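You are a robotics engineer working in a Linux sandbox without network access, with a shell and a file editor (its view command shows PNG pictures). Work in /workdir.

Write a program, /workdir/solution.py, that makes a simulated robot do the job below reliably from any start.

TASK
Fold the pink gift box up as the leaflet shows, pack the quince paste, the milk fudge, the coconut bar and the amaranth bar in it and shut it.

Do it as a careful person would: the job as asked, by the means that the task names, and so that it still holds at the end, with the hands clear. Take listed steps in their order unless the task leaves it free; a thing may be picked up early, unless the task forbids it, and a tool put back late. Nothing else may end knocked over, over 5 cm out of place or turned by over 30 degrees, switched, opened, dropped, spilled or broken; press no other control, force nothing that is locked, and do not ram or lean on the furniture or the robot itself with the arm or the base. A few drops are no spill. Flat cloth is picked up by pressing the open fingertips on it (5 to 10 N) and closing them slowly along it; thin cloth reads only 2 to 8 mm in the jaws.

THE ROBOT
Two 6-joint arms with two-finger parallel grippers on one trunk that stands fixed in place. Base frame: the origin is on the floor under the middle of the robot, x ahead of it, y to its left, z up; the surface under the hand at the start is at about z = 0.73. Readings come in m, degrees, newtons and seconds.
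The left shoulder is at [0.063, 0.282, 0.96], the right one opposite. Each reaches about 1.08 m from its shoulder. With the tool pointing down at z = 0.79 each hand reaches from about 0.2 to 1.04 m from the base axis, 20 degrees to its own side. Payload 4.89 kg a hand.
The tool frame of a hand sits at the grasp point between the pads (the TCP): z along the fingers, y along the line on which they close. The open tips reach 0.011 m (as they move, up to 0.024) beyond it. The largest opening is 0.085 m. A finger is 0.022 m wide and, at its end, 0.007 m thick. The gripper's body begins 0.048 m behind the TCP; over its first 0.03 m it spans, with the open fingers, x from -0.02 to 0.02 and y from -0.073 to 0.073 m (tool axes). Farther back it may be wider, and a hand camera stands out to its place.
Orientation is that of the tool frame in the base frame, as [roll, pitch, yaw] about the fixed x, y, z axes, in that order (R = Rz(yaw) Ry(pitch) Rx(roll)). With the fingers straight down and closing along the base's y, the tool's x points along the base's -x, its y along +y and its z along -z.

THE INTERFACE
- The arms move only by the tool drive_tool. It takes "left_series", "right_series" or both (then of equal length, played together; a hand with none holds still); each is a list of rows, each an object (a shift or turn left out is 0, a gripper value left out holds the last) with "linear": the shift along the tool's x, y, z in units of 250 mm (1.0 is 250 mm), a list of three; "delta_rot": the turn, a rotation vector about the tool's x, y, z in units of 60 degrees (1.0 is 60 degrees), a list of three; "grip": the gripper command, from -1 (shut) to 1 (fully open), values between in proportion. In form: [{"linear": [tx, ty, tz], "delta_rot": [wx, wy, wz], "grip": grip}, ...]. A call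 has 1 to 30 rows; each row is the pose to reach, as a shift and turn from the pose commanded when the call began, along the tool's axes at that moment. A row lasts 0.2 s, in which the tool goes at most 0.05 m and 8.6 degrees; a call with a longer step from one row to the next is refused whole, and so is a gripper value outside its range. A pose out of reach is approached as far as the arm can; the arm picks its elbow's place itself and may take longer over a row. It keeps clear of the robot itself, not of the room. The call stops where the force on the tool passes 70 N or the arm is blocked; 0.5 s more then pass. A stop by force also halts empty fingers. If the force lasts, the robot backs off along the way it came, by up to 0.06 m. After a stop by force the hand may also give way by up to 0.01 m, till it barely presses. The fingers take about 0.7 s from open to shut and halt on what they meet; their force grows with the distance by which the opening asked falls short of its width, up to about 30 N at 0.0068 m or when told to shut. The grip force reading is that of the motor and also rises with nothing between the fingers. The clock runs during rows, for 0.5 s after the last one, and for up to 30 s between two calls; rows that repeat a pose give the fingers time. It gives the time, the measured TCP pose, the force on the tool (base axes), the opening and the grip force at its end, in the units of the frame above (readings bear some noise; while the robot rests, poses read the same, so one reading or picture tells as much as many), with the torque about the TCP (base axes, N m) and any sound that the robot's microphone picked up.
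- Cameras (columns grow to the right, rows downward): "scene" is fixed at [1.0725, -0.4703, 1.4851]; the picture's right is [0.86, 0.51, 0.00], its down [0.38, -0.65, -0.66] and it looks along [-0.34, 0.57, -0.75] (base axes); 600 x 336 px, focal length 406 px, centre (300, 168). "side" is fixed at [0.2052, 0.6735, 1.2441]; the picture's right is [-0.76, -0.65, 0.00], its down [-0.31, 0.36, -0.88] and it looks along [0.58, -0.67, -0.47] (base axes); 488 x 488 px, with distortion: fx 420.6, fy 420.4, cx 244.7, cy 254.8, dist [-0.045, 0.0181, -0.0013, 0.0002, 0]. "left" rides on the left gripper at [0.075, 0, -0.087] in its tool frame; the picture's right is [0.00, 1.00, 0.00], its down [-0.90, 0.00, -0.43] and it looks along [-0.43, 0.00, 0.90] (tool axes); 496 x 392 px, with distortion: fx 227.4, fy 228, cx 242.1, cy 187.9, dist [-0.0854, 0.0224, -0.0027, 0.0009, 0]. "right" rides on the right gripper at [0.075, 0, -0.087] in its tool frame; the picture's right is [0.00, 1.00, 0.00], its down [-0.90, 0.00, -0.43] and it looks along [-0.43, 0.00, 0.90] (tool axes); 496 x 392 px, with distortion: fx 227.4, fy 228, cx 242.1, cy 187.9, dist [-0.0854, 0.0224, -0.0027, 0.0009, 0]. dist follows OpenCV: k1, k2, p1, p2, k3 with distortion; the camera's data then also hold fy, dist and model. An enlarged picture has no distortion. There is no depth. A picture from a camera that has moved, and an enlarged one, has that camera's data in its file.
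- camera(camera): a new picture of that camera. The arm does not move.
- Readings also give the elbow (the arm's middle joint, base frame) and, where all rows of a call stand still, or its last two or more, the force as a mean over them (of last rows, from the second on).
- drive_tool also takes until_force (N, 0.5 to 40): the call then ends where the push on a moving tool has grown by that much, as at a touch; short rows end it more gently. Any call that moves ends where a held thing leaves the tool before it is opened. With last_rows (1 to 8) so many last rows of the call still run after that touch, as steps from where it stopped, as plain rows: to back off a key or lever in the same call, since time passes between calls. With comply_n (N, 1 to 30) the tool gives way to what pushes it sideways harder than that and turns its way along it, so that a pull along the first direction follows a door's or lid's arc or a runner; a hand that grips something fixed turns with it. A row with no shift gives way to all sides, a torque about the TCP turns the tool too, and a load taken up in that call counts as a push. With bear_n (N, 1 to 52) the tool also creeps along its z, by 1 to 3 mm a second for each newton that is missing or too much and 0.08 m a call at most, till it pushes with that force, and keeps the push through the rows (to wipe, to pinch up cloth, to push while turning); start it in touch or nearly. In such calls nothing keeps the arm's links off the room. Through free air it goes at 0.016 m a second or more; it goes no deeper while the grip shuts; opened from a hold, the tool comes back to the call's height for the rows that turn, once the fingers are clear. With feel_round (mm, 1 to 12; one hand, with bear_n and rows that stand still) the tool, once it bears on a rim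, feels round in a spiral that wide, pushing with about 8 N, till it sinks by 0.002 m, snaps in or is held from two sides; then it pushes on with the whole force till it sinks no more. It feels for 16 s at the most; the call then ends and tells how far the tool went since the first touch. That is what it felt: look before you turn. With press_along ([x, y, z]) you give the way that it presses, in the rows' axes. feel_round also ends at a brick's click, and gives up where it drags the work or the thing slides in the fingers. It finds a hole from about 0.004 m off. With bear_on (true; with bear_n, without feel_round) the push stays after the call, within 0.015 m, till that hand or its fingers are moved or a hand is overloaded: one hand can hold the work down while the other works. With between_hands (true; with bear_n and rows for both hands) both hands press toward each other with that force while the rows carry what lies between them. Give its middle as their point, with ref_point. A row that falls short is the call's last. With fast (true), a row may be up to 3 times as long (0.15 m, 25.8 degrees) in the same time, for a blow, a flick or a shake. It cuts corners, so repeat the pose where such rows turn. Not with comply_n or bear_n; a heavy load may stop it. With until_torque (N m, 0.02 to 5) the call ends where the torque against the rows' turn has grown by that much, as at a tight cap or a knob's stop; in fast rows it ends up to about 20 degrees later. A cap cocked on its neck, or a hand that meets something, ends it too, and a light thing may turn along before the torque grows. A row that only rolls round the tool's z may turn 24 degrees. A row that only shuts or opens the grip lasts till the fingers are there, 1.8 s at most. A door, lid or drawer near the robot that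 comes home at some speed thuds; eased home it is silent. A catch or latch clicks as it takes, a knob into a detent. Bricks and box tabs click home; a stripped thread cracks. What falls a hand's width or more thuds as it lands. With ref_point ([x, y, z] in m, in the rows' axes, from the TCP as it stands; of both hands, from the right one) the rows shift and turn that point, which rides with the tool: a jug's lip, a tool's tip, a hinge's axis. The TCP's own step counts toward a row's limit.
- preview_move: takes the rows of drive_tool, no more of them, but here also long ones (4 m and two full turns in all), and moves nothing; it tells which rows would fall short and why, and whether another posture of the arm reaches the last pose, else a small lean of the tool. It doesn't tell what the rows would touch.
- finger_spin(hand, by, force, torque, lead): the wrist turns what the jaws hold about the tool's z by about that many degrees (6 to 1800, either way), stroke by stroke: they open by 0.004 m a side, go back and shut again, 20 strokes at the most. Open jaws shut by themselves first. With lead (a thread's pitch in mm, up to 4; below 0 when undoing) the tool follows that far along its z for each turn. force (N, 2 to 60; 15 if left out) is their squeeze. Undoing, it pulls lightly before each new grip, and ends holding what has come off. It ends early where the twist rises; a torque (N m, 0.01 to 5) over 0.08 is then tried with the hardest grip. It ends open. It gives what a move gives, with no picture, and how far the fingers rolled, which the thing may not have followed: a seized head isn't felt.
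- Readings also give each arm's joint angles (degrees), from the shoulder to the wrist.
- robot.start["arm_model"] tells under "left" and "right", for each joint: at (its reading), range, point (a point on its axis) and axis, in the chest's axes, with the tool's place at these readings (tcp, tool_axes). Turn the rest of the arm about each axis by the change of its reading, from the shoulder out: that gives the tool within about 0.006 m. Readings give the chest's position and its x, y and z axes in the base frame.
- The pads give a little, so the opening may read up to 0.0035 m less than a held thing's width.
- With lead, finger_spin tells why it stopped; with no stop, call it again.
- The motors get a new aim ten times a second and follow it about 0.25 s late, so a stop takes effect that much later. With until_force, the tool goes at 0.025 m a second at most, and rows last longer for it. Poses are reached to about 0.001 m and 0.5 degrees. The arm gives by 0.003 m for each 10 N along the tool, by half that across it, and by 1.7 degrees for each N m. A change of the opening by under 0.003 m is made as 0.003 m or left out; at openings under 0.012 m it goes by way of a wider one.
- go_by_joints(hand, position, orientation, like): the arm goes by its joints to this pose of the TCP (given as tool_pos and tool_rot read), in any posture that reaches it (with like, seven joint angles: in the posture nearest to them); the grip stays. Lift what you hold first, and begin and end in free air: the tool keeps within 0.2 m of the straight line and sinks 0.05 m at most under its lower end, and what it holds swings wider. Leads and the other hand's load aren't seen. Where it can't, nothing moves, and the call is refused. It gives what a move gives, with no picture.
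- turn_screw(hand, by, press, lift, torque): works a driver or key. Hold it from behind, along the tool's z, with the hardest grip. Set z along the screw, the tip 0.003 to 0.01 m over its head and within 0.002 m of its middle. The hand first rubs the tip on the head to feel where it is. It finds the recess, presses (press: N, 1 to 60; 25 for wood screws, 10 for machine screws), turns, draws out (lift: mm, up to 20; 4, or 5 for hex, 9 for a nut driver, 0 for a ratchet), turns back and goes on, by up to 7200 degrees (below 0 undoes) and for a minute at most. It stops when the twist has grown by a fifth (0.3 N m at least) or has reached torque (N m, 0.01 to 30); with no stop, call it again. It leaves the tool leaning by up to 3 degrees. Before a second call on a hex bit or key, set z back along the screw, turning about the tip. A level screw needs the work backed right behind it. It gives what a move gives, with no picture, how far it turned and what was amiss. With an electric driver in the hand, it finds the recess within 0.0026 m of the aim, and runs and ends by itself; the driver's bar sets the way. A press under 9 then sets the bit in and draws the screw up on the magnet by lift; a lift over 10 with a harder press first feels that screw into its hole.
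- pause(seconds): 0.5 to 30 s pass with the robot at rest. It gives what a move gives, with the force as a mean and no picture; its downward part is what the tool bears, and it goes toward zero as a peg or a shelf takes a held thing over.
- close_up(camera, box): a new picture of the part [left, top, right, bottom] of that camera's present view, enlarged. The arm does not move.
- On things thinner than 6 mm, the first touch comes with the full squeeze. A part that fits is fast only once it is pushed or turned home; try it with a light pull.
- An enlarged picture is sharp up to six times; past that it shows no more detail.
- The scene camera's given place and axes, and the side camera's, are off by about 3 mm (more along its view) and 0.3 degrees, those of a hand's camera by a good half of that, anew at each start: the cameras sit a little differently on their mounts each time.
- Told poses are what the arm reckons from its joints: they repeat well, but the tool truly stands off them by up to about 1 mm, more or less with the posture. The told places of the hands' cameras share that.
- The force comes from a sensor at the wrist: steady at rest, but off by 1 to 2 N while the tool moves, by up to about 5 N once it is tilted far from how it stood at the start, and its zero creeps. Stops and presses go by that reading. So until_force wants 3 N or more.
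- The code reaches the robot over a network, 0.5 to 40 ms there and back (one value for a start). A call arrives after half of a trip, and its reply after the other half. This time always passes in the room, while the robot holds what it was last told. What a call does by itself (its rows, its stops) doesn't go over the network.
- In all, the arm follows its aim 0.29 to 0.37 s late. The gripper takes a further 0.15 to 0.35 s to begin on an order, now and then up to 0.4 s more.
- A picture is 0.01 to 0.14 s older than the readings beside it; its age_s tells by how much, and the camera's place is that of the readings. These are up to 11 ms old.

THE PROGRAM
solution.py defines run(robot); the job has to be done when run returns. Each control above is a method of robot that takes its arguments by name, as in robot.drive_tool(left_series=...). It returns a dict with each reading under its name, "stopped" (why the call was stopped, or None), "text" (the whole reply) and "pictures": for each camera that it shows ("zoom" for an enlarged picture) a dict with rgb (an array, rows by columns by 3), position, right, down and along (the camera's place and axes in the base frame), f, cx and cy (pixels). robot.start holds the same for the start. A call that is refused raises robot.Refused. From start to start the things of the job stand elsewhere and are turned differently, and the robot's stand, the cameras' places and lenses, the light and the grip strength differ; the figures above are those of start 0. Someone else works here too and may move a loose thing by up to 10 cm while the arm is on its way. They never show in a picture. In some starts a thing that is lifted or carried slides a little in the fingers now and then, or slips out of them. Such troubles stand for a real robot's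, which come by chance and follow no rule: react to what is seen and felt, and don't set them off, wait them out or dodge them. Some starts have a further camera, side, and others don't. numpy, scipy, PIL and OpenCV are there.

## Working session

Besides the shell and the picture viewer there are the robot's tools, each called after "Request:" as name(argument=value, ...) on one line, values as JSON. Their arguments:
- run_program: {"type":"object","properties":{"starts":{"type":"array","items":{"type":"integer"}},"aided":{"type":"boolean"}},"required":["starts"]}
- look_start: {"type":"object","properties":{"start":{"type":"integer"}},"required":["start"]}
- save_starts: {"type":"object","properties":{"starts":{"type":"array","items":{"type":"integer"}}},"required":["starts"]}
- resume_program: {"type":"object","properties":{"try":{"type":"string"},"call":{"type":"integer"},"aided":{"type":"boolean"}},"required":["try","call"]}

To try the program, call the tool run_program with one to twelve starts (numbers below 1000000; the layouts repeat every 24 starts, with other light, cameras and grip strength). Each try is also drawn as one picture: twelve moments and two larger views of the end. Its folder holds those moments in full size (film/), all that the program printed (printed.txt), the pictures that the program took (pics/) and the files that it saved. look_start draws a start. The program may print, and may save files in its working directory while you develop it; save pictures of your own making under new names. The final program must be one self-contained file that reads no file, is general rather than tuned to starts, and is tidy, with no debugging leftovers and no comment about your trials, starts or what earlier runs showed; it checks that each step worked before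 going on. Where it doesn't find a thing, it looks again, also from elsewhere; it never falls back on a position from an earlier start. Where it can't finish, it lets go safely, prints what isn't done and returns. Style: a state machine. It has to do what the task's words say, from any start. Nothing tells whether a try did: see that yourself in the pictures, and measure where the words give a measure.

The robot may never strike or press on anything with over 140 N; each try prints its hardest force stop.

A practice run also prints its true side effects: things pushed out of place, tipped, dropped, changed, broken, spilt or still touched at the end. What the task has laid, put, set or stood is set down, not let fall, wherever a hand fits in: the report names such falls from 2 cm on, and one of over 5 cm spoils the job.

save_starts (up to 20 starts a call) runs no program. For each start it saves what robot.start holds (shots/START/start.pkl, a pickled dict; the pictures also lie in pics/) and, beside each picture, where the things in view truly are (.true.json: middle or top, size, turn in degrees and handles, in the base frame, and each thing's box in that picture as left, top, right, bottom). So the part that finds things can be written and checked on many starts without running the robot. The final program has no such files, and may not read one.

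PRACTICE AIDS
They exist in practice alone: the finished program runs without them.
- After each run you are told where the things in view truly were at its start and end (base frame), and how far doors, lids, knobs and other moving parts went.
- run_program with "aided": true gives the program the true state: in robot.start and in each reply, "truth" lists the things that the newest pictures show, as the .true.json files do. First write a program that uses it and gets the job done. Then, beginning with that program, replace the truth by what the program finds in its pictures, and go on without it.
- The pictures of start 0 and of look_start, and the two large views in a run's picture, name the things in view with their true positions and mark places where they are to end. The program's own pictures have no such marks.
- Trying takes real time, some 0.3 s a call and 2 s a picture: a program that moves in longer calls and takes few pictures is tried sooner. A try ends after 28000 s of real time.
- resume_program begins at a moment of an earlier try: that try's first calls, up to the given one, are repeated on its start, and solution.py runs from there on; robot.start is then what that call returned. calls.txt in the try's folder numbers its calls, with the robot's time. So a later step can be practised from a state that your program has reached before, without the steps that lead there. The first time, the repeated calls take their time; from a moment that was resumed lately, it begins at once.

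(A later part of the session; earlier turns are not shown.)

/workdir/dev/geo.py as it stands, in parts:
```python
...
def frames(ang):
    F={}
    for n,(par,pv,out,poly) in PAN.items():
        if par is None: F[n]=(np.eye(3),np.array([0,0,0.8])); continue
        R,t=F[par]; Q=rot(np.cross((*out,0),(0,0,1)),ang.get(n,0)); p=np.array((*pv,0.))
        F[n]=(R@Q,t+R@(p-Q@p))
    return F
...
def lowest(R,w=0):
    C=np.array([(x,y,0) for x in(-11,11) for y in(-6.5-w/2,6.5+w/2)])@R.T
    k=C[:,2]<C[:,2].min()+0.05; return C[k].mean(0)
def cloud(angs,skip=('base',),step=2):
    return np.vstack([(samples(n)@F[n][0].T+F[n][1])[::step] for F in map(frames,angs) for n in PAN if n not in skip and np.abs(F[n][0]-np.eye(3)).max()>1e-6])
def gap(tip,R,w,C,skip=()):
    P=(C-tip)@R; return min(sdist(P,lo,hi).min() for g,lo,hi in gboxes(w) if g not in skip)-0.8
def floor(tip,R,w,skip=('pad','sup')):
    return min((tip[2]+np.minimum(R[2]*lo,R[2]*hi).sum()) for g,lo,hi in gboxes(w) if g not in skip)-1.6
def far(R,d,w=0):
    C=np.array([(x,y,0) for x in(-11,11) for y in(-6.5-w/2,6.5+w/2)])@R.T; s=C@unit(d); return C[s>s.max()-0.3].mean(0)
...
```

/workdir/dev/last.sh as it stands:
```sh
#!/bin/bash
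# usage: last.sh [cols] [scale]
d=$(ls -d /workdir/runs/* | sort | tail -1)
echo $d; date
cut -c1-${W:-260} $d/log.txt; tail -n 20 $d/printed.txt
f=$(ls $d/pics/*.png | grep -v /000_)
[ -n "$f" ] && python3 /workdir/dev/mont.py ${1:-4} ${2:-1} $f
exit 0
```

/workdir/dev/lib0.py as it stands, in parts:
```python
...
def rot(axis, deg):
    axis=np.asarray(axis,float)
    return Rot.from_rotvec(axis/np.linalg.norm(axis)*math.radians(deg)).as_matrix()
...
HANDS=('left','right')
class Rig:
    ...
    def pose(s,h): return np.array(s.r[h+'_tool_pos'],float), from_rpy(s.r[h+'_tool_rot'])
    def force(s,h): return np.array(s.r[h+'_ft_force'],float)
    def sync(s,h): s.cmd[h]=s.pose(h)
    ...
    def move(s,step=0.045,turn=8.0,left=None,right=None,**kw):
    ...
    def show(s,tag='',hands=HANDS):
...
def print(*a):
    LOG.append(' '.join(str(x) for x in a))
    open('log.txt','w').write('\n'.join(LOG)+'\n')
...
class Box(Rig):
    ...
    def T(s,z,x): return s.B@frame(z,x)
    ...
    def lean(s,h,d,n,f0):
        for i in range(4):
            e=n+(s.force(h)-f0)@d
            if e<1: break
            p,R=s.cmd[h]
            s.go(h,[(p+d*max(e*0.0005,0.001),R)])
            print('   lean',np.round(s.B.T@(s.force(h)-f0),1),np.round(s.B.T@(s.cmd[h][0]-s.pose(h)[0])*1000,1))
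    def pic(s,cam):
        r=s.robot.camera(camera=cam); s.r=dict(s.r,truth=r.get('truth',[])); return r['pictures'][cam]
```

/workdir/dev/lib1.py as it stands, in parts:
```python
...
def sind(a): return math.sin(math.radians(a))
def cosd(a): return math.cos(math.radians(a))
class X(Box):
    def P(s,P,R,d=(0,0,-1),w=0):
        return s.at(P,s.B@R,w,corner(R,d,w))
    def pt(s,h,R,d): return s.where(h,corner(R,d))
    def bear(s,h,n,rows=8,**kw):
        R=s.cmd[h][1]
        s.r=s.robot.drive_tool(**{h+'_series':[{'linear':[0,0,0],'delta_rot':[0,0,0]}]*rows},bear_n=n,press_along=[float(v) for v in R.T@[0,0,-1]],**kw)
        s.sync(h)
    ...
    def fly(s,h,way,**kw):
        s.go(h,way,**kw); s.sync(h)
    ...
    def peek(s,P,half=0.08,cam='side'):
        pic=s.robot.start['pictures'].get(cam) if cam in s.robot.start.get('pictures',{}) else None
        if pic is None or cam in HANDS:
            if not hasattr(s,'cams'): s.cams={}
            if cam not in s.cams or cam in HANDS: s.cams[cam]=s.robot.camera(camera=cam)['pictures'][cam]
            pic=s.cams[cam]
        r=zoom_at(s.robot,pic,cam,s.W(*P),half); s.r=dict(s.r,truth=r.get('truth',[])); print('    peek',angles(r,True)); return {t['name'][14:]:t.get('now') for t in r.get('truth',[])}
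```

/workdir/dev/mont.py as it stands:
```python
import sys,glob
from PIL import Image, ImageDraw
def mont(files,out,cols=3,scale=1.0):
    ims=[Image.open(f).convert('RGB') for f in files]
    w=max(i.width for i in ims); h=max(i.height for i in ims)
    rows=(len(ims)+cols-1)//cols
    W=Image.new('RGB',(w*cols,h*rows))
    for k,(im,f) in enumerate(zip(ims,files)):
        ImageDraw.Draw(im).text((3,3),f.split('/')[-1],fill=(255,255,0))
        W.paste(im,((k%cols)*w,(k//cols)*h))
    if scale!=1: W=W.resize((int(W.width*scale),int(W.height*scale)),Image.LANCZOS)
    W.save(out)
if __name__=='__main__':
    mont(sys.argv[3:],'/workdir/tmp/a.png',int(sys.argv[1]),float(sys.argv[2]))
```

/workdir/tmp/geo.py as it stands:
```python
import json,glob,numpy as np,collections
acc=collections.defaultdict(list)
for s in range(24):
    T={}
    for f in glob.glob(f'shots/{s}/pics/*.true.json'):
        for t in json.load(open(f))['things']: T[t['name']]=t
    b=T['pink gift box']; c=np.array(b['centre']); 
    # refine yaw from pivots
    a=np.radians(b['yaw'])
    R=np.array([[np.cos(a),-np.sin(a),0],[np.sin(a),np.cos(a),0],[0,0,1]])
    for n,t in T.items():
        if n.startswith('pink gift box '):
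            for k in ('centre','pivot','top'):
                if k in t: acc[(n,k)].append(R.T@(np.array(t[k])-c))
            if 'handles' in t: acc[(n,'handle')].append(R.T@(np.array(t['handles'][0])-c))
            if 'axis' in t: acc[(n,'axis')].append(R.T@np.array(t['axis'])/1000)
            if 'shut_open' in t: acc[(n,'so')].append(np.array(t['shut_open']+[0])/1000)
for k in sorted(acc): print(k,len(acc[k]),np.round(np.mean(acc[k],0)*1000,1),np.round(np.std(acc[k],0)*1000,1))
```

Request:
resume_program(try="020_start7", call=8, aided=true)

```text
start 7: the program ran to its end; ended at 44 s after 18 calls; force stops 0; side effects: sweets box is still touched; picture: runs/025_start7/film.png
truly, at the start (base frame, m): pink gift box middle [0.775, -0.052, 0.731], turned -98.0 degrees; quince paste middle [0.608, 0.176, 0.739], turned 96.0 degrees; pink gift box inside top [0.779, -0.052, 0.732], turned -98.0 degrees; milk fudge middle [0.85, -0.25, 0.739], turned -138.0 degrees; coconut bar middle [0.983, -0.207, 0.739], turned 64.0 degrees; amaranth bar middle [0.685, 0.267, 0.739], turned 85.0 degrees; brass wing nut middle [0.79, 0.397, 0.83], turned -90.0 degrees; pink gift box right front ear middle [0.683, -0.146, 0.731], turned to -0.0 degrees (shut 90.0, open 0.0); pink gift box right inner wall middle [0.751, -0.218, 0.731], turned to 0.0 degrees (shut 90.0, open 0.0); pink gift box right wall top middle [0.755, -0.191, 0.731], turned to 0.0 degrees (shut 90.0, open 0.0); pink gift box right outer wall middle [0.759, -0.163, 0.731], turned to -0.0 degrees (shut 90.0, open 0.0); mill bridge middle [0.79, 0.461, 0.819], turned -90.0 degrees; pink gift box left front ear middle [0.714, 0.065, 0.731], turned to -0.0 degrees (shut 90.0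, open 0.0); pink gift box front wall middle [0.697, -0.04, 0.731], turned to 0.0 degrees (shut 90.0, open 0.0); pink gift box left inner wall middle [0.8, 0.114, 0.731], turned to 0.0 degrees (shut 90.0, open 0.0); pink gift box left wall top middle [0.796, 0.087, 0.731], turned to 0.0 degrees (shut 90.0, open 0.0)
truly, at the end (base frame, m): pink gift box middle [0.592, -0.079, 0.731], turned -89.0 degrees; quince paste middle [0.608, 0.176, 0.739], turned 96.0 degrees; pink gift box inside top [0.596, -0.079, 0.732], turned -89.0 degrees; milk fudge middle [0.85, -0.25, 0.739], turned -138.0 degrees; coconut bar middle [0.983, -0.207, 0.739], turned 64.0 degrees; amaranth bar middle [0.685, 0.267, 0.739], turned 85.0 degrees; pink gift box front wall middle [0.513, -0.08, 0.731], turned to 0.0 degrees (shut 90.0, open 0.0); pink gift box left outer wall middle [0.591, 0.033, 0.731], turned to 0.0 degrees (shut 90.0, open 0.0); pink gift box back wall middle [0.672, -0.078, 0.731], turned to -0.0 degrees (shut 90.0, open 0.0); pink gift box left front ear middle [0.513, 0.027, 0.731], turned to 0.0 degrees (shut 90.0, open 0.0); pink gift box left wall top middle [0.59, 0.061, 0.731], turned to 0.1 degrees (shut 90.0, open 0.0); pink gift box left back ear middle [0.669, 0.028, 0.731], turned to 0.0 degrees (shut 90.0, open 0.0); pink gift box right outer wall middle [0.593, -0.191, 0.731], turned to 0.0 degrees (shut 90.0, open 0.0); pink gift box right front ear middle [0.515, -0.187, 0.731], turned to 0.0 degrees (shut 90.0, open 0.0); pink gift box left inner wall middle [0.59, 0.089, 0.731], turned to -0.0 degrees (shut 90.0, open 0.0); pink gift box right back ear middle [0.671, -0.185, 0.731], turned to 0.0 degrees (shut 90.0, open 0.0)
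truly, parts that move: pink gift box right front ear turns from 90 (shut) to 0 (open) degrees: -0 at the start, -0 to -0 on the way, 0 at the end; pink gift box right inner wall turns from 90 (shut) to 0 (open) degrees: 0 at the start, 0 to 0 on the way, -0 at the end; pink gift box right wall top turns from 90 (shut) to 0 (open) degrees: 0 at the start, 0 to 0.1 on the way, 0.1 at the end; pink gift box right outer wall turns from 90 (shut) to 0 (open) degrees: -0 at the start, -0 to -0 on the way, 0 at the end; pink gift box left front ear turns from 90 (shut) to 0 (open) degrees: -0 at the start, -0 to -0 on the way, 0 at the end; pink gift box front wall turns from 90 (shut) to 0 (open) degrees: 0 at the start, 0 to 0 on the way, 0 at the end; pink gift box left inner wall turns from 90 (shut) to 0 (open) degrees: 0 at the start, 0 to 0 on the way, -0 at the end; pink gift box left wall top turns from 90 (shut) to 0 (open) degrees: 0 at the start, 0 to 0.1 on the way, 0.1 at the end
```

```bash
cd /workdir; dev/last.sh 3 0.8
```

```text
/workdir/runs/025_start7
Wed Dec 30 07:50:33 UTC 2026
[21.1] hold | l t=[-17.    0.6   7.6] e=[0. 0. 0.] F=[-2.2 -2.  25. ] box 591,-79,-90
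    peek box 591,-79,-90 fw=0 low=0 bw=0 lfe=0 lwt=0.1 lbe=0 row=0 rfe=0 liw=-0 rbe=0
[25.1] table | r t=[ 88.8 222.1   0. ] e=[0. 0. 0.] F=[-0.   0.2  0.3] box 591,-79,-90
[27.3] edge | r t=[ 82.  222.   -0.2] e=[0. 0. 0.] F=[ 0.4 -0.6  1.1] box 592,-79,-89
   contact [ 71.  222.   -0.2] z0 0.25 edge off -2.56
[28.2] (0, 0) | r t=[ 82.2 221.8   0.2] e=[-0.2 -0.3 -0. ] F=[ 0.6 -0.2 -0.2] box 592,-79,-89
[29.7] (5, 8) | r t=[ 82.2 218.5  31. ] e=[-0.1 -0.4  0.1] F=[0.2 0.3 0. ] box 592,-79,-89
[31.8] (20, 18.4) | r t=[ 82.2 193.5  89.9] e=[ 0.1 -0.3 -0.4] F=[ 0.4  0.1 -0.7] box 592,-79,-89
[34.1] (40, 32.8) | r t=[ 82.1 127.9 144.8] e=[ 0.2 -0.2 -0.1] F=[0.7 0.  0. ] box 592,-79,-89
[37.2] (70, 53.0) | r t=[ 81.9   7.6 147. ] e=[ 0.4 -0.6  0.1] F=[ 0.8 -0.3  0.4] box 592,-79,-89
[41.8]   wait 4 | r t=[ 81.9   7.6 147. ] e=[ 0.4 -0.5  0.1] F=[ 0.8 -0.1  0.4] box 592,-79,-89
    peek box 592,-79,-89 fw=0 low=0 bw=-0 lfe=0 lwt=0.1 lbe=0 row=0 rfe=0 liw=-0 rbe=0
[44.2]   wait 1 | r t=[ 98.4   7.8 146.9] e=[ 0.2  0.  -0.1] F=[-0.1 -0.1  0.3] box 592,-79,-89
    peek box 592,-79,-89 fw=0 low=0 bw=-0 lfe=0 lwt=0.1 lbe=0 row=0 rfe=0 liw=-0 rbe=0
```

```bash
cd /workdir; head -9 runs/025_start7/calls.txt | tail -2;  sed -n 9,16p runs/025_start7/calls.txt; cat > dev/e11.py <<'E'
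def run(robot):
    g=X(robot); g.c=np.array([0.5910,-0.0789,0.73]); g.B=rot((0,0,1),-90.03)
    def wait(t): g.r=robot.pause(seconds=t); g.show(f'  wait {t}',['right'])
    R=lean(0,0,0); H=lean(35,-110,-110); d=np.array([-1,0,-.01])
    g.bear('left',40,bear_on=True)
    g.peek((0,140,30),0.12)
    g.fly('right',[g.P((77,222,60),R,d)+(-1,),g.P((77,222,9),R,d)])
    g.go('right',[g.P((77,222,4),R,d),g.P((77,222,-5),R,d)],step=0.002,until_force=4); g.show('table',['right'])
    z0=g.pt('right',R,d)[2]+0.2
    g.go('right',[g.P((76,222,z0),R,d),g.P((72,222,z0),R,d),g.P((72,222,z0),R,d)],step=0.001); g.show('edge',['right'])
    g.peek((0,180,30),0.06)
    def at(b,l):
        x=g.B.T@(g.cmd['right'][0]-g.c)*1000
        return g.P((x[0]-11,53.4+52.4*cosd(b)+116.2*cosd(b+l),z0+52.4*sind(b)+116.2*sind(b+l)),R,d)
    def go(B,step=0.015):
        g.go('right',[at(b,l) for b,l in B],step=step,bear_n=3,press_along=[-1.,0.,0.]); g.show(str(B[-1]),['right'])
        p,_=g.pose('right'); F=g.force('right'); u=g.B[:,0]; c,Rc=g.cmd['right']; g.cmd['right']=(c+u*((p-c)@u-0.00027*(F@u)),Rc)
    go([(0,0),(0,0),(0,0),(0,2),(0,4),(2,6),(5,8)]); go([(b,4+.72*b) for b in(8,12,16,20)]); go([(b,4+.72*b) for b in(25,30,35,40)])
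    go([(b,4+.7*b) for b in(45,50,55,60,65,70)]); wait(4); g.peek((0,50,100),0.14)
    p,R_=g.pose('right'); g.sync('right'); g.fly('right',[(p+g.B[:,0]*0.015,R_)]); wait(1); g.peek((0,100,80),0.14)
E
cat dev/lib0.py dev/lib1.py dev/e11.py > solution.py
```

```text
8 12.7 s camera
9 15.8 s drive_tool
9 15.8 s drive_tool
10 17.9 s drive_tool
11 18.8 s drive_tool
12 21.1 s drive_tool
13 21.1 s close_up
14 22.9 s drive_tool
15 25.1 s drive_tool
16 27.3 s drive_tool
```

Request:
resume_program(try="025_start7", call=12, aided=true)

```text
start 7: the program ran to its end; ended at 47 s after 16 calls; force stops 0; side effects: sweets box is still touched; picture: runs/026_start7/film.png
truly, at the start (base frame, m): pink gift box middle [0.775, -0.052, 0.731], turned -98.0 degrees; quince paste middle [0.608, 0.176, 0.739], turned 96.0 degrees; pink gift box inside top [0.779, -0.052, 0.732], turned -98.0 degrees; milk fudge middle [0.85, -0.25, 0.739], turned -138.0 degrees; coconut bar middle [0.983, -0.207, 0.739], turned 64.0 degrees; amaranth bar middle [0.685, 0.267, 0.739], turned 85.0 degrees; brass wing nut middle [0.79, 0.397, 0.83], turned -90.0 degrees; pink gift box right front ear middle [0.683, -0.146, 0.731], turned to -0.0 degrees (shut 90.0, open 0.0); pink gift box right inner wall middle [0.751, -0.218, 0.731], turned to 0.0 degrees (shut 90.0, open 0.0); pink gift box right wall top middle [0.755, -0.191, 0.731], turned to 0.0 degrees (shut 90.0, open 0.0); pink gift box right outer wall middle [0.759, -0.163, 0.731], turned to -0.0 degrees (shut 90.0, open 0.0); mill bridge middle [0.79, 0.461, 0.819], turned -90.0 degrees; pink gift box left front ear middle [0.714, 0.065, 0.731], turned to -0.0 degrees (shut 90.0, open 0.0); pink gift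 box front wall middle [0.697, -0.04, 0.731], turned to 0.0 degrees (shut 90.0, open 0.0); pink gift box left inner wall middle [0.8, 0.114, 0.731], turned to 0.0 degrees (shut 90.0, open 0.0); pink gift box left wall top middle [0.796, 0.087, 0.731], turned to 0.0 degrees (shut 90.0, open 0.0)
truly, at the end (base frame, m): pink gift box middle [0.592, -0.08, 0.731], turned -90.0 degrees; quince paste middle [0.608, 0.176, 0.739], turned 96.0 degrees; pink gift box inside top [0.596, -0.08, 0.732], turned -90.0 degrees; milk fudge middle [0.85, -0.25, 0.739], turned -138.0 degrees; coconut bar middle [0.983, -0.207, 0.739], turned 64.0 degrees; amaranth bar middle [0.685, 0.267, 0.739], turned 85.0 degrees; pink gift box front wall middle [0.512, -0.08, 0.731], turned to 0.0 degrees (shut 90.0, open 0.0); pink gift box left outer wall middle [0.592, 0.032, 0.731], turned to 0.0 degrees (shut 90.0, open 0.0); pink gift box back wall middle [0.671, -0.08, 0.731], turned to 0.2 degrees (shut 90.0, open 0.0); pink gift box left front ear middle [0.514, 0.027, 0.731], turned to 0.0 degrees (shut 90.0, open 0.0); pink gift box left wall top middle [0.591, 0.061, 0.731], turned to 0.1 degrees (shut 90.0, open 0.0); pink gift box left back ear middle [0.669, 0.027, 0.731], turned to 0.0 degrees (shut 90.0, open 0.0); pink gift box right outer wall middle [0.592, -0.192, 0.731], turned to 0.0 degrees (shut 90.0, open 0.0); pink gift box right front ear middle [0.514, -0.186, 0.731], turned to 0.0 degrees (shut 90.0, open 0.0); pink gift box left inner wall middle [0.591, 0.089, 0.731], turned to -0.0 degrees (shut 90.0, open 0.0); pink gift box right back ear middle [0.67, -0.186, 0.731], turned to 0.0 degrees (shut 90.0, open 0.0)
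truly, parts that move: pink gift box right front ear turns from 90 (shut) to 0 (open) degrees: -0 at the start, -0 to -0 on the way, 0 at the end; pink gift box right inner wall turns from 90 (shut) to 0 (open) degrees: 0 at the start, 0 to 0 on the way, -0 at the end; pink gift box right wall top turns from 90 (shut) to 0 (open) degrees: 0 at the start, 0 to 0.1 on the way, 0.1 at the end; pink gift box right outer wall turns from 90 (shut) to 0 (open) degrees: -0 at the start, -0 to -0 on the way, 0 at the end; pink gift box left front ear turns from 90 (shut) to 0 (open) degrees: -0 at the start, -0 to -0 on the way, 0 at the end; pink gift box front wall turns from 90 (shut) to 0 (open) degrees: 0 at the start, 0 to 0 on the way, 0 at the end; pink gift box left inner wall turns from 90 (shut) to 0 (open) degrees: 0 at the start, 0 to 0 on the way, -0 at the end; pink gift box left wall top turns from 90 (shut) to 0 (open) degrees: 0 at the start, 0 to 0.1 on the way, 0.1 at the end
```

```bash
cd /workdir; dev/last.sh 3 0.8
```

```text
/workdir/runs/026_start7
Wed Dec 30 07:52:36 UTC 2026
    peek box 591,-79,-90 fw=0 low=0 bw=0 lfe=0 lwt=0.1 lbe=0 row=0 rfe=0 liw=-0 rbe=0
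[28.1] table | r t=[ 88.4 222.6  -0.2] e=[0. 0. 0.] F=[ 0.4 -0.2  1.1] box 591,-79,-90
[30.3] edge | r t=[ 84.3 221.8  -0.2] e=[ 1.3 -0.2 -0.2] F=[3.6 2.  1.2] box 591,-79,-90
    peek box 591,-79,-90 rlw=0 fw=0 tf=0 low=0 bw=0 l=-0 lfe=0 lwt=0.1 lbe=0 row=0
[32.4] (5, 8) | r t=[ 82.8 218.5  30.2] e=[-0.2 -0.2 -0.5] F=[-0.1 -0.1  0.2] box 591,-79,-90 tf=-0.5
[34.5] (20, 18.4) | r t=[ 77.1 193.6  89.7] e=[-5.7  0.  -0.4] F=[ 0.3  0.  -0.3] box 591,-79,-90 tf=-0.5
[36.8] (40, 32.8) | r t=[ 71.4 127.9 145.3] e=[-5.6  0.1  0.7] F=[ 0.8  0.6 -0.4] box 591,-79,-90
[39.9] (70, 53.0) | r t=[ 62.7   7.7 147.4] e=[-8.5 -0.2  0.7] F=[ 0.3  0.7 -0.3] box 591,-79,-90
[44.5]   wait 4 | r t=[ 62.8   7.9 147.4] e=[ 0.2 -0.   0.7] F=[ 0.5  0.6 -0.3] box 592,-80,-90
    peek box 592,-80,-90 fw=0 low=0 bw=0.2 lfe=0 lwt=0.1 lbe=0 row=0 rfe=0 liw=-0 rbe=0
[46.9]   wait 1 | r t=[ 77.9   7.9 147.6] e=[ 0.1 -0.1  0.1] F=[ 0.4 -0.1  0.5] box 592,-80,-90
    peek box 592,-80,-90 fw=0 low=0 bw=0.2 lfe=0 lwt=0.1 lbe=0 row=0 rfe=0 liw=-0 rbe=0
```

View /workdir/tmp/a.png

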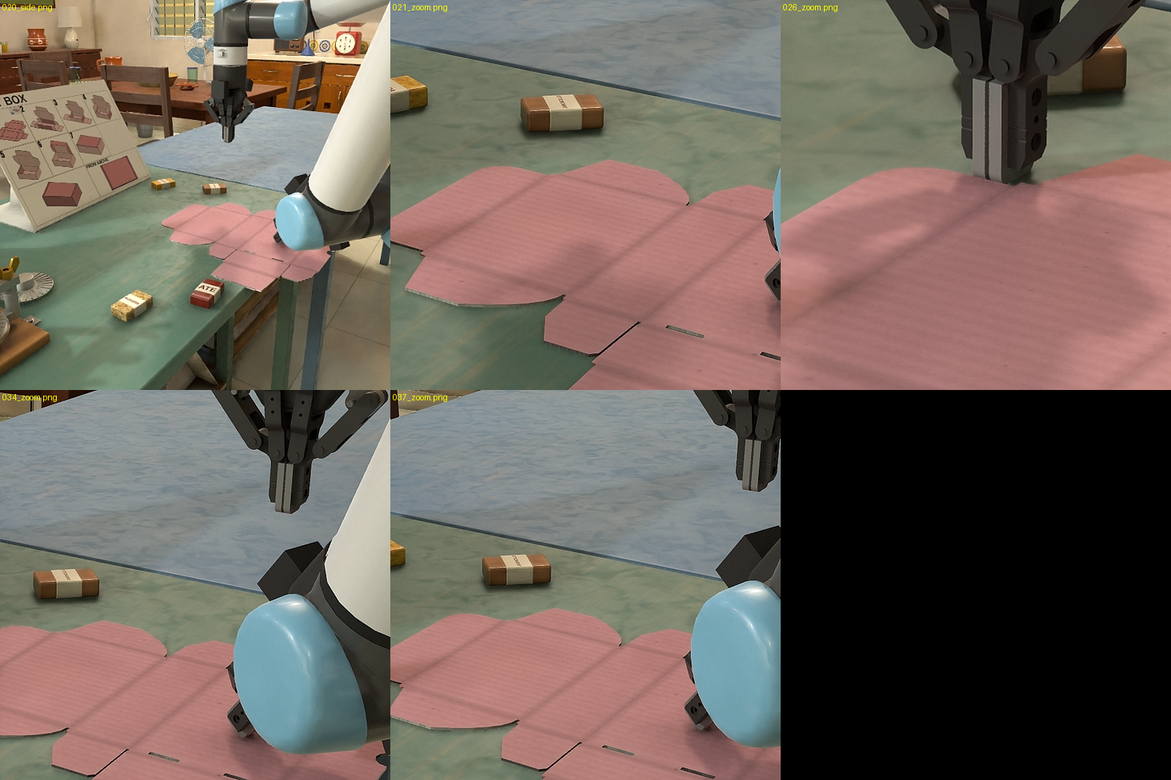

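```bash
cd /workdir; cat runs/026_start7/calls.txt | sed -n 12,20p; cat > dev/e11.py <<'E'
def run(robot):
    g=X(robot); g.c=np.array([0.5910,-0.0789,0.73]); g.B=rot((0,0,1),-90.03)
    R=lean(0,0,0); d=np.array([-1,0,-.01]); z0=0.0
    g.cmd['right']=g.P((72,222,z0),R,d)
    g.peek((0,180,30),0.06)
    def state():
        A={x['name'][14:]:x.get('now') for x in g.r['truth']}
        b,l,f=[A.get(k) for k in('back wall','lid','tuck flap')]
        h=0.8+52.4*sind(b)+104.5*sind(b+l)+11.7*sind(b+l+f); t=g.pt('right',R,d)
        return f"b{b} l{l} f{f} h={h:.1f} t={np.round(t,1)} F={np.round(g.B.T@g.force('right'),1)}"
    def at(b,l,x): return g.P((x,53.4+52.4*cosd(b)+116.2*cosd(b+l),z0+52.4*sind(b)+116.2*sind(b+l)),R,d)
    for b,l in ((0,.25),(0,.5),(0,1),(0,1.5),(0,2),(0,3),(0,4),(1,5),(2,6),(3.5,7),(5,8),(8,10),(12,13)):
        g.go('right',[at(b,l,71.6)],step=0.004); print(b,l,state())
E
cat dev/lib0.py dev/lib1.py dev/e11.py > solution.py
```

```text
12 21.1 s drive_tool
13 23.4 s drive_tool
14 23.4 s camera
15 23.5 s close_up
16 26.1 s drive_tool
17 28.1 s drive_tool
18 30.3 s drive_tool
19 30.3 s close_up
20 32.4 s drive_tool
```

Request:
resume_program(try="026_start7", call=18, aided=true)

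```text
start 7: the program ran to its end; ended at 44 s after 15 calls; force stops 0; side effects: sweets box is still touched; picture: runs/027_start7/film.png
truly, at the start (base frame, m): pink gift box middle [0.775, -0.052, 0.731], turned -98.0 degrees; quince paste middle [0.608, 0.176, 0.739], turned 96.0 degrees; pink gift box inside top [0.779, -0.052, 0.732], turned -98.0 degrees; milk fudge middle [0.85, -0.25, 0.739], turned -138.0 degrees; coconut bar middle [0.983, -0.207, 0.739], turned 64.0 degrees; amaranth bar middle [0.685, 0.267, 0.739], turned 85.0 degrees; brass wing nut middle [0.79, 0.397, 0.83], turned -90.0 degrees; pink gift box right front ear middle [0.683, -0.146, 0.731], turned to -0.0 degrees (shut 90.0, open 0.0); pink gift box right inner wall middle [0.751, -0.218, 0.731], turned to 0.0 degrees (shut 90.0, open 0.0); pink gift box right wall top middle [0.755, -0.191, 0.731], turned to 0.0 degrees (shut 90.0, open 0.0); pink gift box right outer wall middle [0.759, -0.163, 0.731], turned to -0.0 degrees (shut 90.0, open 0.0); mill bridge middle [0.79, 0.461, 0.819], turned -90.0 degrees; pink gift box left front ear middle [0.714, 0.065, 0.731], turned to -0.0 degrees (shut 90.0, open 0.0); pink gift box front wall middle [0.697, -0.04, 0.731], turned to 0.0 degrees (shut 90.0, open 0.0); pink gift box left inner wall middle [0.8, 0.114, 0.731], turned to 0.0 degrees (shut 90.0, open 0.0); pink gift box left wall top middle [0.796, 0.087, 0.731], turned to 0.0 degrees (shut 90.0, open 0.0)
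truly, at the end (base frame, m): pink gift box middle [0.592, -0.079, 0.731], turned -90.0 degrees; quince paste middle [0.608, 0.176, 0.739], turned 96.0 degrees; pink gift box inside top [0.596, -0.079, 0.732], turned -90.0 degrees; milk fudge middle [0.85, -0.25, 0.739], turned -138.0 degrees; coconut bar middle [0.983, -0.207, 0.739], turned 64.0 degrees; amaranth bar middle [0.685, 0.267, 0.739], turned 85.0 degrees; pink gift box front wall middle [0.513, -0.08, 0.731], turned to 0.0 degrees (shut 90.0, open 0.0); pink gift box left outer wall middle [0.591, 0.033, 0.731], turned to 0.0 degrees (shut 90.0, open 0.0); pink gift box right lid wing middle [0.752, -0.175, 0.731], turned to 0.0 degrees (shut 90.0, open 0.0); pink gift box back wall middle [0.671, -0.079, 0.731], turned to 0.1 degrees (shut 90.0, open 0.0); pink gift box left front ear middle [0.513, 0.027, 0.731], turned to 0.0 degrees (shut 90.0, open 0.0); pink gift box tuck flap middle [0.825, -0.078, 0.731], turned to -0.3 degrees (shut 90.0, open 0.0); pink gift box left wall top middle [0.591, 0.061, 0.731], turned to 0.1 degrees (shut 90.0, open 0.0); pink gift box left back ear middle [0.669, 0.028, 0.731], turned to 0.0 degrees (shut 90.0, open 0.0); pink gift box lid middle [0.75, -0.079, 0.731], turned to -0.1 degrees (shut 90.0, open 0.0); pink gift box right outer wall middle [0.592, -0.191, 0.731], turned to 0.0 degrees (shut 90.0, open 0.0)
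truly, parts that move: pink gift box right front ear turns from 90 (shut) to 0 (open) degrees: -0 at the start, -0 to -0 on the way, 0 at the end; pink gift box right inner wall turns from 90 (shut) to 0 (open) degrees: 0 at the start, 0 to 0 on the way, -0 at the end; pink gift box right wall top turns from 90 (shut) to 0 (open) degrees: 0 at the start, 0 to 0.1 on the way, 0.1 at the end; pink gift box right outer wall turns from 90 (shut) to 0 (open) degrees: -0 at the start, -0 to -0 on the way, 0 at the end; pink gift box left front ear turns from 90 (shut) to 0 (open) degrees: -0 at the start, -0 to -0 on the way, 0 at the end; pink gift box front wall turns from 90 (shut) to 0 (open) degrees: 0 at the start, 0 to 0 on the way, 0 at the end; pink gift box left inner wall turns from 90 (shut) to 0 (open) degrees: 0 at the start, 0 to 0 on the way, -0 at the end; pink gift box left wall top turns from 90 (shut) to 0 (open) degrees: 0 at the start, 0 to 0.1 on the way, 0.1 at the end
```

```bash
cd /workdir; dev/last.sh 3 0.8
```

```text
/workdir/runs/027_start7
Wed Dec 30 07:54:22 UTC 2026
    peek box 591,-79,-90 rlw=0 fw=0 tf=0 low=0 bw=0 l=-0 lfe=0 lwt=0.1 lbe=0 row=0
0 0.25 b0.2 l-0.0 f-0.1 h=1.4 t=[ 73.3 222.1   0.5] F=[5.  2.4 0.4]
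0 0.5 b0.2 l-0.0 f-0.1 h=1.4 t=[ 72.8 222.2   0.3] F=[4.8 2.4 0.2]
0 1 b0.6 l0.2 f-0.1 h=3.0 t=[ 72.7 221.7   1.8] F=[ 4.1  2.4 -0.3]
0 1.5 b0.7 l0.2 f-0.1 h=3.2 t=[ 72.6 221.7   2.3] F=[ 3.3  0.9 -0.6]
0 2 b1.1 l0.4 f-0.1 h=4.8 t=[ 72.4 221.8   3.6] F=[ 3.5  0.2 -0.4]
0 3 b1.5 l0.6 f-0.1 h=6.4 t=[ 72.5 221.7   5.5] F=[ 3.7  0.  -0.7]
0 4 b2.1 l1.0 f-0.2 h=9.0 t=[ 72.5 221.7   8.1] F=[ 3.5 -1.  -0.4]
1 5 b3.2 l2.0 f-0.3 h=14.2 t=[ 72.3 221.4  12.9] F=[ 4.3  1.2 -0.8]
2 6 b4.2 l2.8 f-0.4 h=18.7 t=[ 72.1 221.   17.7] F=[ 4.3  1.2 -0.6]
3.5 7 b0.1 l-0.1 f-0.3 h=0.8 t=[ 71.4 219.5  23.9] F=[ 0.4  0.6 -0.8]
5 8 b0.1 l-0.1 f-0.3 h=0.8 t=[ 71.2 218.5  30.7] F=[ 0.2  0.  -0.2]
8 10 b0.1 l-0.1 f-0.3 h=0.8 t=[ 71.2 215.5  42.9] F=[ 0.7  0.5 -0.2]
12 13 b0.1 l-0.1 f-0.3 h=0.8 t=[ 71.5 209.9  60.2] F=[-0.   0.6 -0.3]
```

```bash
cd /workdir; cat > tmp/d5.py <<'E'
import sys; sys.path.insert(0,'/workdir/dev')
from geo import *
import itertools
H=lean(35,-110,-110); Ht=np.array([-20,-8,1.6])-lowest(H)
def contact(b,l,s,X):
    F=frames({'back':b,'lid':l})['lid' if s>0 else 'back']
    return F[0]@np.array([X,105.8+s,-0.8])+F[1],F[0][:,2]
for b,l,s,X in ((55,42,115,58),(60,35,70,58),(68,26,25,58),(78,22,2,58),(100,5,-7,55),(125,-20,-7,52),(150,-45,-7,50)):
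    ear=-max(0,b-138)*2.3
    C=cloud([{'back':b,'lid':l,'bearR':ear,'bearL':ear}],step=3); P,n=contact(b,l,s,X); res=[]
    for tilt,az,cam in itertools.product((20,35,50,65),(10,25,40,55,70),(-150,-120,-90,-60,-30,0)):
        R=lean(tilt,az,cam); tip=P-far(R,n)
        g=min(gap(tip,R,0,C,('pad','sup')),floor(tip,R,0,()),gap(tip,R,0,C)*3+14)
        if g>5: res.append((round(float(g)),tilt,az,cam))
    print(b,l,s,'holder',round(gap(Ht,H,0,C),1),[r for r in sorted(res,reverse=True)[:14]])
E
python3 tmp/d5.py
```

```text
55 42 115 holder 43.5 [(17, 65, 40, 0), (17, 65, 40, -90), (17, 65, 25, -90), (17, 50, 55, 0), (17, 50, 55, -90), (17, 50, 40, -90), (17, 50, 25, -90), (17, 35, 70, -90), (17, 35, 55, -90), (17, 35, 40, -90), (16, 65, 70, 0), (16, 65, 70, -90), (16, 65, 55, 0), (16, 65, 55, -90)]
60 35 70 holder 43.5 [(16, 65, 70, 0), (16, 65, 70, -30), (16, 65, 70, -60), (16, 65, 70, -90), (16, 65, 70, -120), (16, 65, 70, -150), (16, 65, 55, 0), (16, 65, 55, -30), (16, 65, 55, -90), (16, 65, 55, -120), (16, 50, 70, 0), (16, 50, 70, -30), (16, 50, 70, -60), (16, 50, 70, -90)]
68 26 25 holder 43.5 [(16, 65, 70, 0), (16, 65, 70, -30), (16, 65, 70, -60), (16, 65, 70, -90), (16, 65, 70, -120), (16, 65, 70, -150), (16, 65, 55, 0), (16, 65, 55, -30), (16, 65, 55, -90), (16, 65, 55, -120), (16, 50, 70, 0), (16, 50, 70, -30), (16, 50, 70, -60), (16, 50, 70, -90)]
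78 22 2 holder 43.4 [(18, 50, 70, 0), (18, 50, 70, -90), (18, 50, 55, -90), (17, 65, 70, -60), (17, 65, 70, -150), (17, 65, 55, 0), (17, 65, 55, -30), (17, 65, 55, -90), (17, 65, 55, -120), (17, 50, 70, -30), (17, 50, 70, -120), (17, 50, 55, -30), (17, 35, 70, -60), (16, 65, 70, 0)]
100 5 -7 holder 32.8 [(19, 65, 55, 0), (19, 65, 55, -90), (19, 65, 55, -120), (19, 50, 55, -30), (19, 35, 70, -60), (18, 65, 70, -120), (18, 50, 70, -30), (18, 50, 70, -120), (18, 50, 55, -90), (18, 35, 55, -60), (17, 65, 70, -90), (17, 50, 70, 0), (17, 50, 70, -60), (17, 50, 70, -90)]
125 -20 -7 holder 10.3 [(15, 65, 70, 0), (15, 65, 55, -30), (15, 65, 40, -60), (15, 50, 40, -60), (15, 50, 40, -90), (15, 35, 55, -60), (14, 65, 70, -30), (14, 65, 70, -120), (14, 65, 70, -150), (14, 65, 55, -90), (14, 65, 55, -150), (14, 50, 70, 0), (14, 50, 70, -30), (14, 50, 70, -60)]
150 -45 -7 holder -4.0 [(17, 65, 70, -120), (17, 50, 70, -30), (17, 50, 55, -30), (17, 35, 55, -60), (16, 65, 55, -150), (16, 50, 55, -150), (15, 65, 70, -150), (14, 50, 70, 0), (14, 50, 55, -60), (14, 35, 70, -30), (14, 35, 70, -60), (13, 65, 70, -90), (13, 35, 70, -150), (12, 50, 55, 0)]
```

```bash
cd /workdir; cat > dev/e12.py <<'E'
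def run(robot):
    g=X(robot); g.c=np.array([0.5910,-0.0789,0.73]); g.B=rot((0,0,1),-90.03)
    def wait(t): g.r=robot.pause(seconds=t); g.show(f'  wait {t}',['right'])
    H=lean(35,-110,-110); R0=lean(52,5,-90); up=(-.3,0,1)
    g.move(left=[g.P((-20,-65,90),H),g.P((-20,-65,10),H)],right=[g.P((130,228,120),R0,up),g.P((100,228,22),R0,up)]); [g.sync(h) for h in HANDS]
    g.go('left',[g.P((-20,-64,-11),H)],step=0.005); g.peek((0,140,30),0.12); g.show('pitched')
    g.fly('right',[g.P((62,226,19),R0,up)],step=0.02); g.show('under')
    g.fly('left',[g.P((-20,-65,10),H)],step=0.008); g.fly('left',[g.P((-20,-8,18),H),g.P((-20,-8,6),H)]); g.bear('left',25,bear_on=True); g.show('held'); g.peek((0,140,30),0.12)
    def at(b,l,s,X,R,off=0):
        a=b+l if s>0 else b
        n=np.array([0,-sind(a),cosd(a)]); P=np.array([X,53.4+52.4*cosd(b)+s*cosd(a),0.8+52.4*sind(b)+s*sind(a)])-n*(0.8+off)
        return g.P(P,R,n+(-.05,0,0))
    def go(K):
        g.go('right',[at(b,l,s,X,lean(t,az,c),off) for b,l,s,X,t,az,c,off in K],step=0.03); g.show(str(K[-1][:3]),['right'])
    go([(10,7,121,61,52,5,-90,10),(18,14,121,61,52,8,-90,10),(27,21,121,60,52,15,-90,9),(36,28,120,59,52,25,-90,7)])
    go([(45,35,118,58,52,38,-90,4),(55,42,115,58,52,50,-90,0)]); g.peek((0,70,90),0.14)
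    go([(60,35,70,58,52,55,-90,0),(68,26,25,58,52,55,-90,0),(78,22,3,58,52,55,-90,0)]); g.peek((0,70,90),0.14)
    go([(90,12,-6,56,52,55,-90,0),(105,0,-8,55,52,55,-85,0),(120,-15,-8,53,48,55,-70,0),(135,-30,-8,51,44,55,-55,0)])
    go([(145,-40,-8,50,42,55,-45,0),(153,-45,-8,50,42,55,-45,0)]); wait(5); g.peek((0,30,70),0.14); g.pic('right')
    go([(135,-30,-8,51,44,55,-55,0),(115,-20,-8,53,48,55,-70,3),(95,-20,-8,53,48,55,-70,8),(80,-20,-8,55,48,55,-70,20)]); wait(1); g.peek((0,70,90),0.14)
E
cat dev/lib0.py dev/lib1.py dev/e12.py > solution.py
```

```text
(no output)
```

Request:
resume_program(try="020_start7", call=8, aided=true)

```text
start 7: the program ran to its end; ended at 41 s after 21 calls; force stops 0; side effects: sweets box is still touched; picture: runs/028_start7/film.png
truly, at the start (base frame, m): pink gift box middle [0.775, -0.052, 0.731], turned -98.0 degrees; quince paste middle [0.608, 0.176, 0.739], turned 96.0 degrees; pink gift box inside top [0.779, -0.052, 0.732], turned -98.0 degrees; milk fudge middle [0.85, -0.25, 0.739], turned -138.0 degrees; coconut bar middle [0.983, -0.207, 0.739], turned 64.0 degrees; amaranth bar middle [0.685, 0.267, 0.739], turned 85.0 degrees; brass wing nut middle [0.79, 0.397, 0.83], turned -90.0 degrees; pink gift box right front ear middle [0.683, -0.146, 0.731], turned to -0.0 degrees (shut 90.0, open 0.0); pink gift box right inner wall middle [0.751, -0.218, 0.731], turned to 0.0 degrees (shut 90.0, open 0.0); pink gift box right wall top middle [0.755, -0.191, 0.731], turned to 0.0 degrees (shut 90.0, open 0.0); pink gift box right outer wall middle [0.759, -0.163, 0.731], turned to -0.0 degrees (shut 90.0, open 0.0); mill bridge middle [0.79, 0.461, 0.819], turned -90.0 degrees; pink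 gift box left front ear middle [0.714, 0.065, 0.731], turned to -0.0 degrees (shut 90.0, open 0.0); pink gift box front wall middle [0.697, -0.04, 0.731], turned to 0.0 degrees (shut 90.0, open 0.0); pink gift box left inner wall middle [0.8, 0.114, 0.731], turned to 0.0 degrees (shut 90.0, open 0.0); pink gift box left wall top middle [0.796, 0.087, 0.731], turned to 0.0 degrees (shut 90.0, open 0.0)
truly, at the end (base frame, m): pink gift box middle [0.589, -0.078, 0.731], turned -90.0 degrees; quince paste middle [0.608, 0.176, 0.739], turned 96.0 degrees; pink gift box inside top [0.593, -0.078, 0.732], turned -90.0 degrees; milk fudge middle [0.85, -0.248, 0.739], turned -138.0 degrees; coconut bar middle [0.983, -0.207, 0.739], turned 64.0 degrees; amaranth bar middle [0.685, 0.267, 0.739], turned 85.0 degrees; pink gift box right lid wing middle [0.68, -0.175, 0.828], turned to 0.0 degrees (shut 90.0, open 0.0); pink gift box right back ear middle [0.649, -0.185, 0.755], turned to -6.7 degrees (shut 90.0, open 0.0); pink gift box back wall middle [0.647, -0.079, 0.757], turned to 79.6 degrees (shut 90.0, open 0.0); pink gift box front wall middle [0.51, -0.078, 0.731], turned to 0.0 degrees (shut 90.0, open 0.0); pink gift box lid middle [0.68, -0.079, 0.827], turned to -21.2 degrees (shut 90.0, open 0.0); pink gift box left outer wall middle [0.59, 0.034, 0.731], turned to 0.0 degrees (shut 90.0, open 0.0); pink gift box left back ear middle [0.65, 0.028, 0.755], turned to -6.7 degrees (shut 90.0, open 0.0); pink gift box left front ear middle [0.512, 0.029, 0.731], turned to 0.0 degrees (shut 90.0, open 0.0); pink gift box left wall top middle [0.59, 0.062, 0.731], turned to 0.1 degrees (shut 90.0, open 0.0); pink gift box right outer wall middle [0.589, -0.19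, 0.731], turned to 0.0 degrees (shut 90.0, open 0.0)
truly, parts that move: pink gift box right front ear turns from 90 (shut) to 0 (open) degrees: -0 at the start, -0 to -0 on the way, 0 at the end; pink gift box right inner wall turns from 90 (shut) to 0 (open) degrees: 0 at the start, 0 to 0 on the way, -0 at the end; pink gift box right wall top turns from 90 (shut) to 0 (open) degrees: 0 at the start, 0 to 0.1 on the way, 0.1 at the end; pink gift box right outer wall turns from 90 (shut) to 0 (open) degrees: -0 at the start, -0 to -0 on the way, 0 at the end; pink gift box left front ear turns from 90 (shut) to 0 (open) degrees: -0 at the start, -0 to -0 on the way, 0 at the end; pink gift box front wall turns from 90 (shut) to 0 (open) degrees: 0 at the start, 0 to 0 on the way, 0 at the end; pink gift box left inner wall turns from 90 (shut) to 0 (open) degrees: 0 at the start, 0 to 0 on the way, -0 at the end; pink gift box left wall top turns from 90 (shut) to 0 (open) degrees: 0 at the start, 0 to 0.1 on the way, 0.1 at the end
```

```bash
cd /workdir; dev/last.sh 4 0.8
```

```text
/workdir/runs/028_start7
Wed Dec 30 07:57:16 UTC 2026
    peek box 589,-78,-90 t17 fw=0 lfe=0 rlw=0 low=0 tf=-0 rfe=0 lwt=0.1 bw=-0.5 row=-0 l=0
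[16.9] pitched | l t=[-17.3 -55.4  -4.7] e=[-0.4  0.1 -0. ] F=[0.8 0.7 1.5] | r t=[102.5 238.4  14.9] e=[ 0.2 -0.2 -0.2] F=[ 2.9 -1.9 -0.3] box 589,-78,-90 t17 bw=-0.5
[18.0] under | l t=[-17.4 -55.6  -4.8] e=[-0.5 -0.1 -0.1] F=[1.  0.8 2. ] | r t=[ 65.7 236.3  13.1] e=[0. 0. 0.] F=[ 3.9 -2.5  2.1] box 589,-78,-90 t17 bw=-0.5
[22.9] held | l t=[-17.3   0.3   7.8] e=[0. 0. 0.] F=[-2.7 -2.2 24.8] | r t=[ 65.7 235.9  13.6] e=[ 0.  -0.4  0.4] F=[ 3.5 -1.6 -1. ] box 589,-78,-90 bw=7.2 l=5.5
    peek box 589,-78,-90 fw=0 rlw=0 tf=0.1 low=0 bw=7.2 lfe=0 l=5.5 lwt=0.1 lbe=0 row=0
[25.1] (36, 28, 120) | r t=[ 61.7 163.3 127.8] e=[-0.1 -1.5  0. ] F=[ 4.1 -1.1 -1.4] box 589,-78,-90 tf=2.3 bw=44.4 l=12.4
[26.6] (55, 42, 115) | r t=[ 50.9  79.  154.5] e=[ 0.5 -1.1 -0. ] F=[ 4.5 -0.9 -0.3] box 589,-78,-90 tf=1.8 bw=76.3 l=10.9
    peek box 589,-78,-90 tf=1.8 bw=76.3 fw=0 rlw=0 low=0 l=10.9 lbe=0 lfe=0 lwt=0.1 llw=0
[28.3] (78, 22, 3) | r t=[49.9 73.7 51. ] e=[-0.4 -0.2 -0. ] F=[ 3.7 -0.5  0.7] box 589,-78,-90 bw=76.9 l=2.2
    peek box 589,-78,-90 rlw=0 rbe=0 bw=76.9 l=2.2 fw=0 low=0 lbe=0 lfe=0 lwt=0.1 row=0
[30.2] (135, -30, -8) | r t=[39.7 29.6 35.4] e=[-0.1  1.1  1.1] F=[4.3 4.7 1.2] box 589,-78,-90 bw=129.9 l=-20.2
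[31.6] (153, -45, -8) | r t=[38.3 20.7 28. ] e=[0.1 2.2 3.4] F=[6.  4.8 7.2] box 589,-78,-90 bw=144.5 l=-41.8 rbe=-11 lbe=-11
[37.1]   wait 5 | r t=[38.2 19.7 26.9] e=[-0.   1.2  2.3] F=[6.4 3.5 5.7] box 589,-78,-90 bw=146.1 l=-44 rbe=-19.4 lbe=-19.4
    peek box 589,-78,-90 bw=146.2 l=-44 rbe=-19.4 rlw=0 fw=0 row=0 llw=0 low=0 lbe=-19.4 rwt=0.1
[39.0] (80, -20, -8) | r t=[54.9 90.1 32.4] e=[-0.3 -1.   0.2] F=[ 3.3 -2.4 -0.6] box 589,-78,-90 rbe=-6.7 bw=79.6 l=-21.2 lbe=-6.7
[40.5]   wait 1 | r t=[54.9 90.1 32.3] e=[-0.3 -1.   0.1] F=[ 3.1 -2.4 -0.5] box 589,-78,-90 rbe=-6.7 bw=79.6 l=-21.2 lbe=-6.7
    peek box 589,-78,-90 rlw=0 rbe=-6.7 bw=79.6 fw=0 l=-21.2 low=0 lbe=-6.7 lfe=0 lwt=0.1 row=0
```

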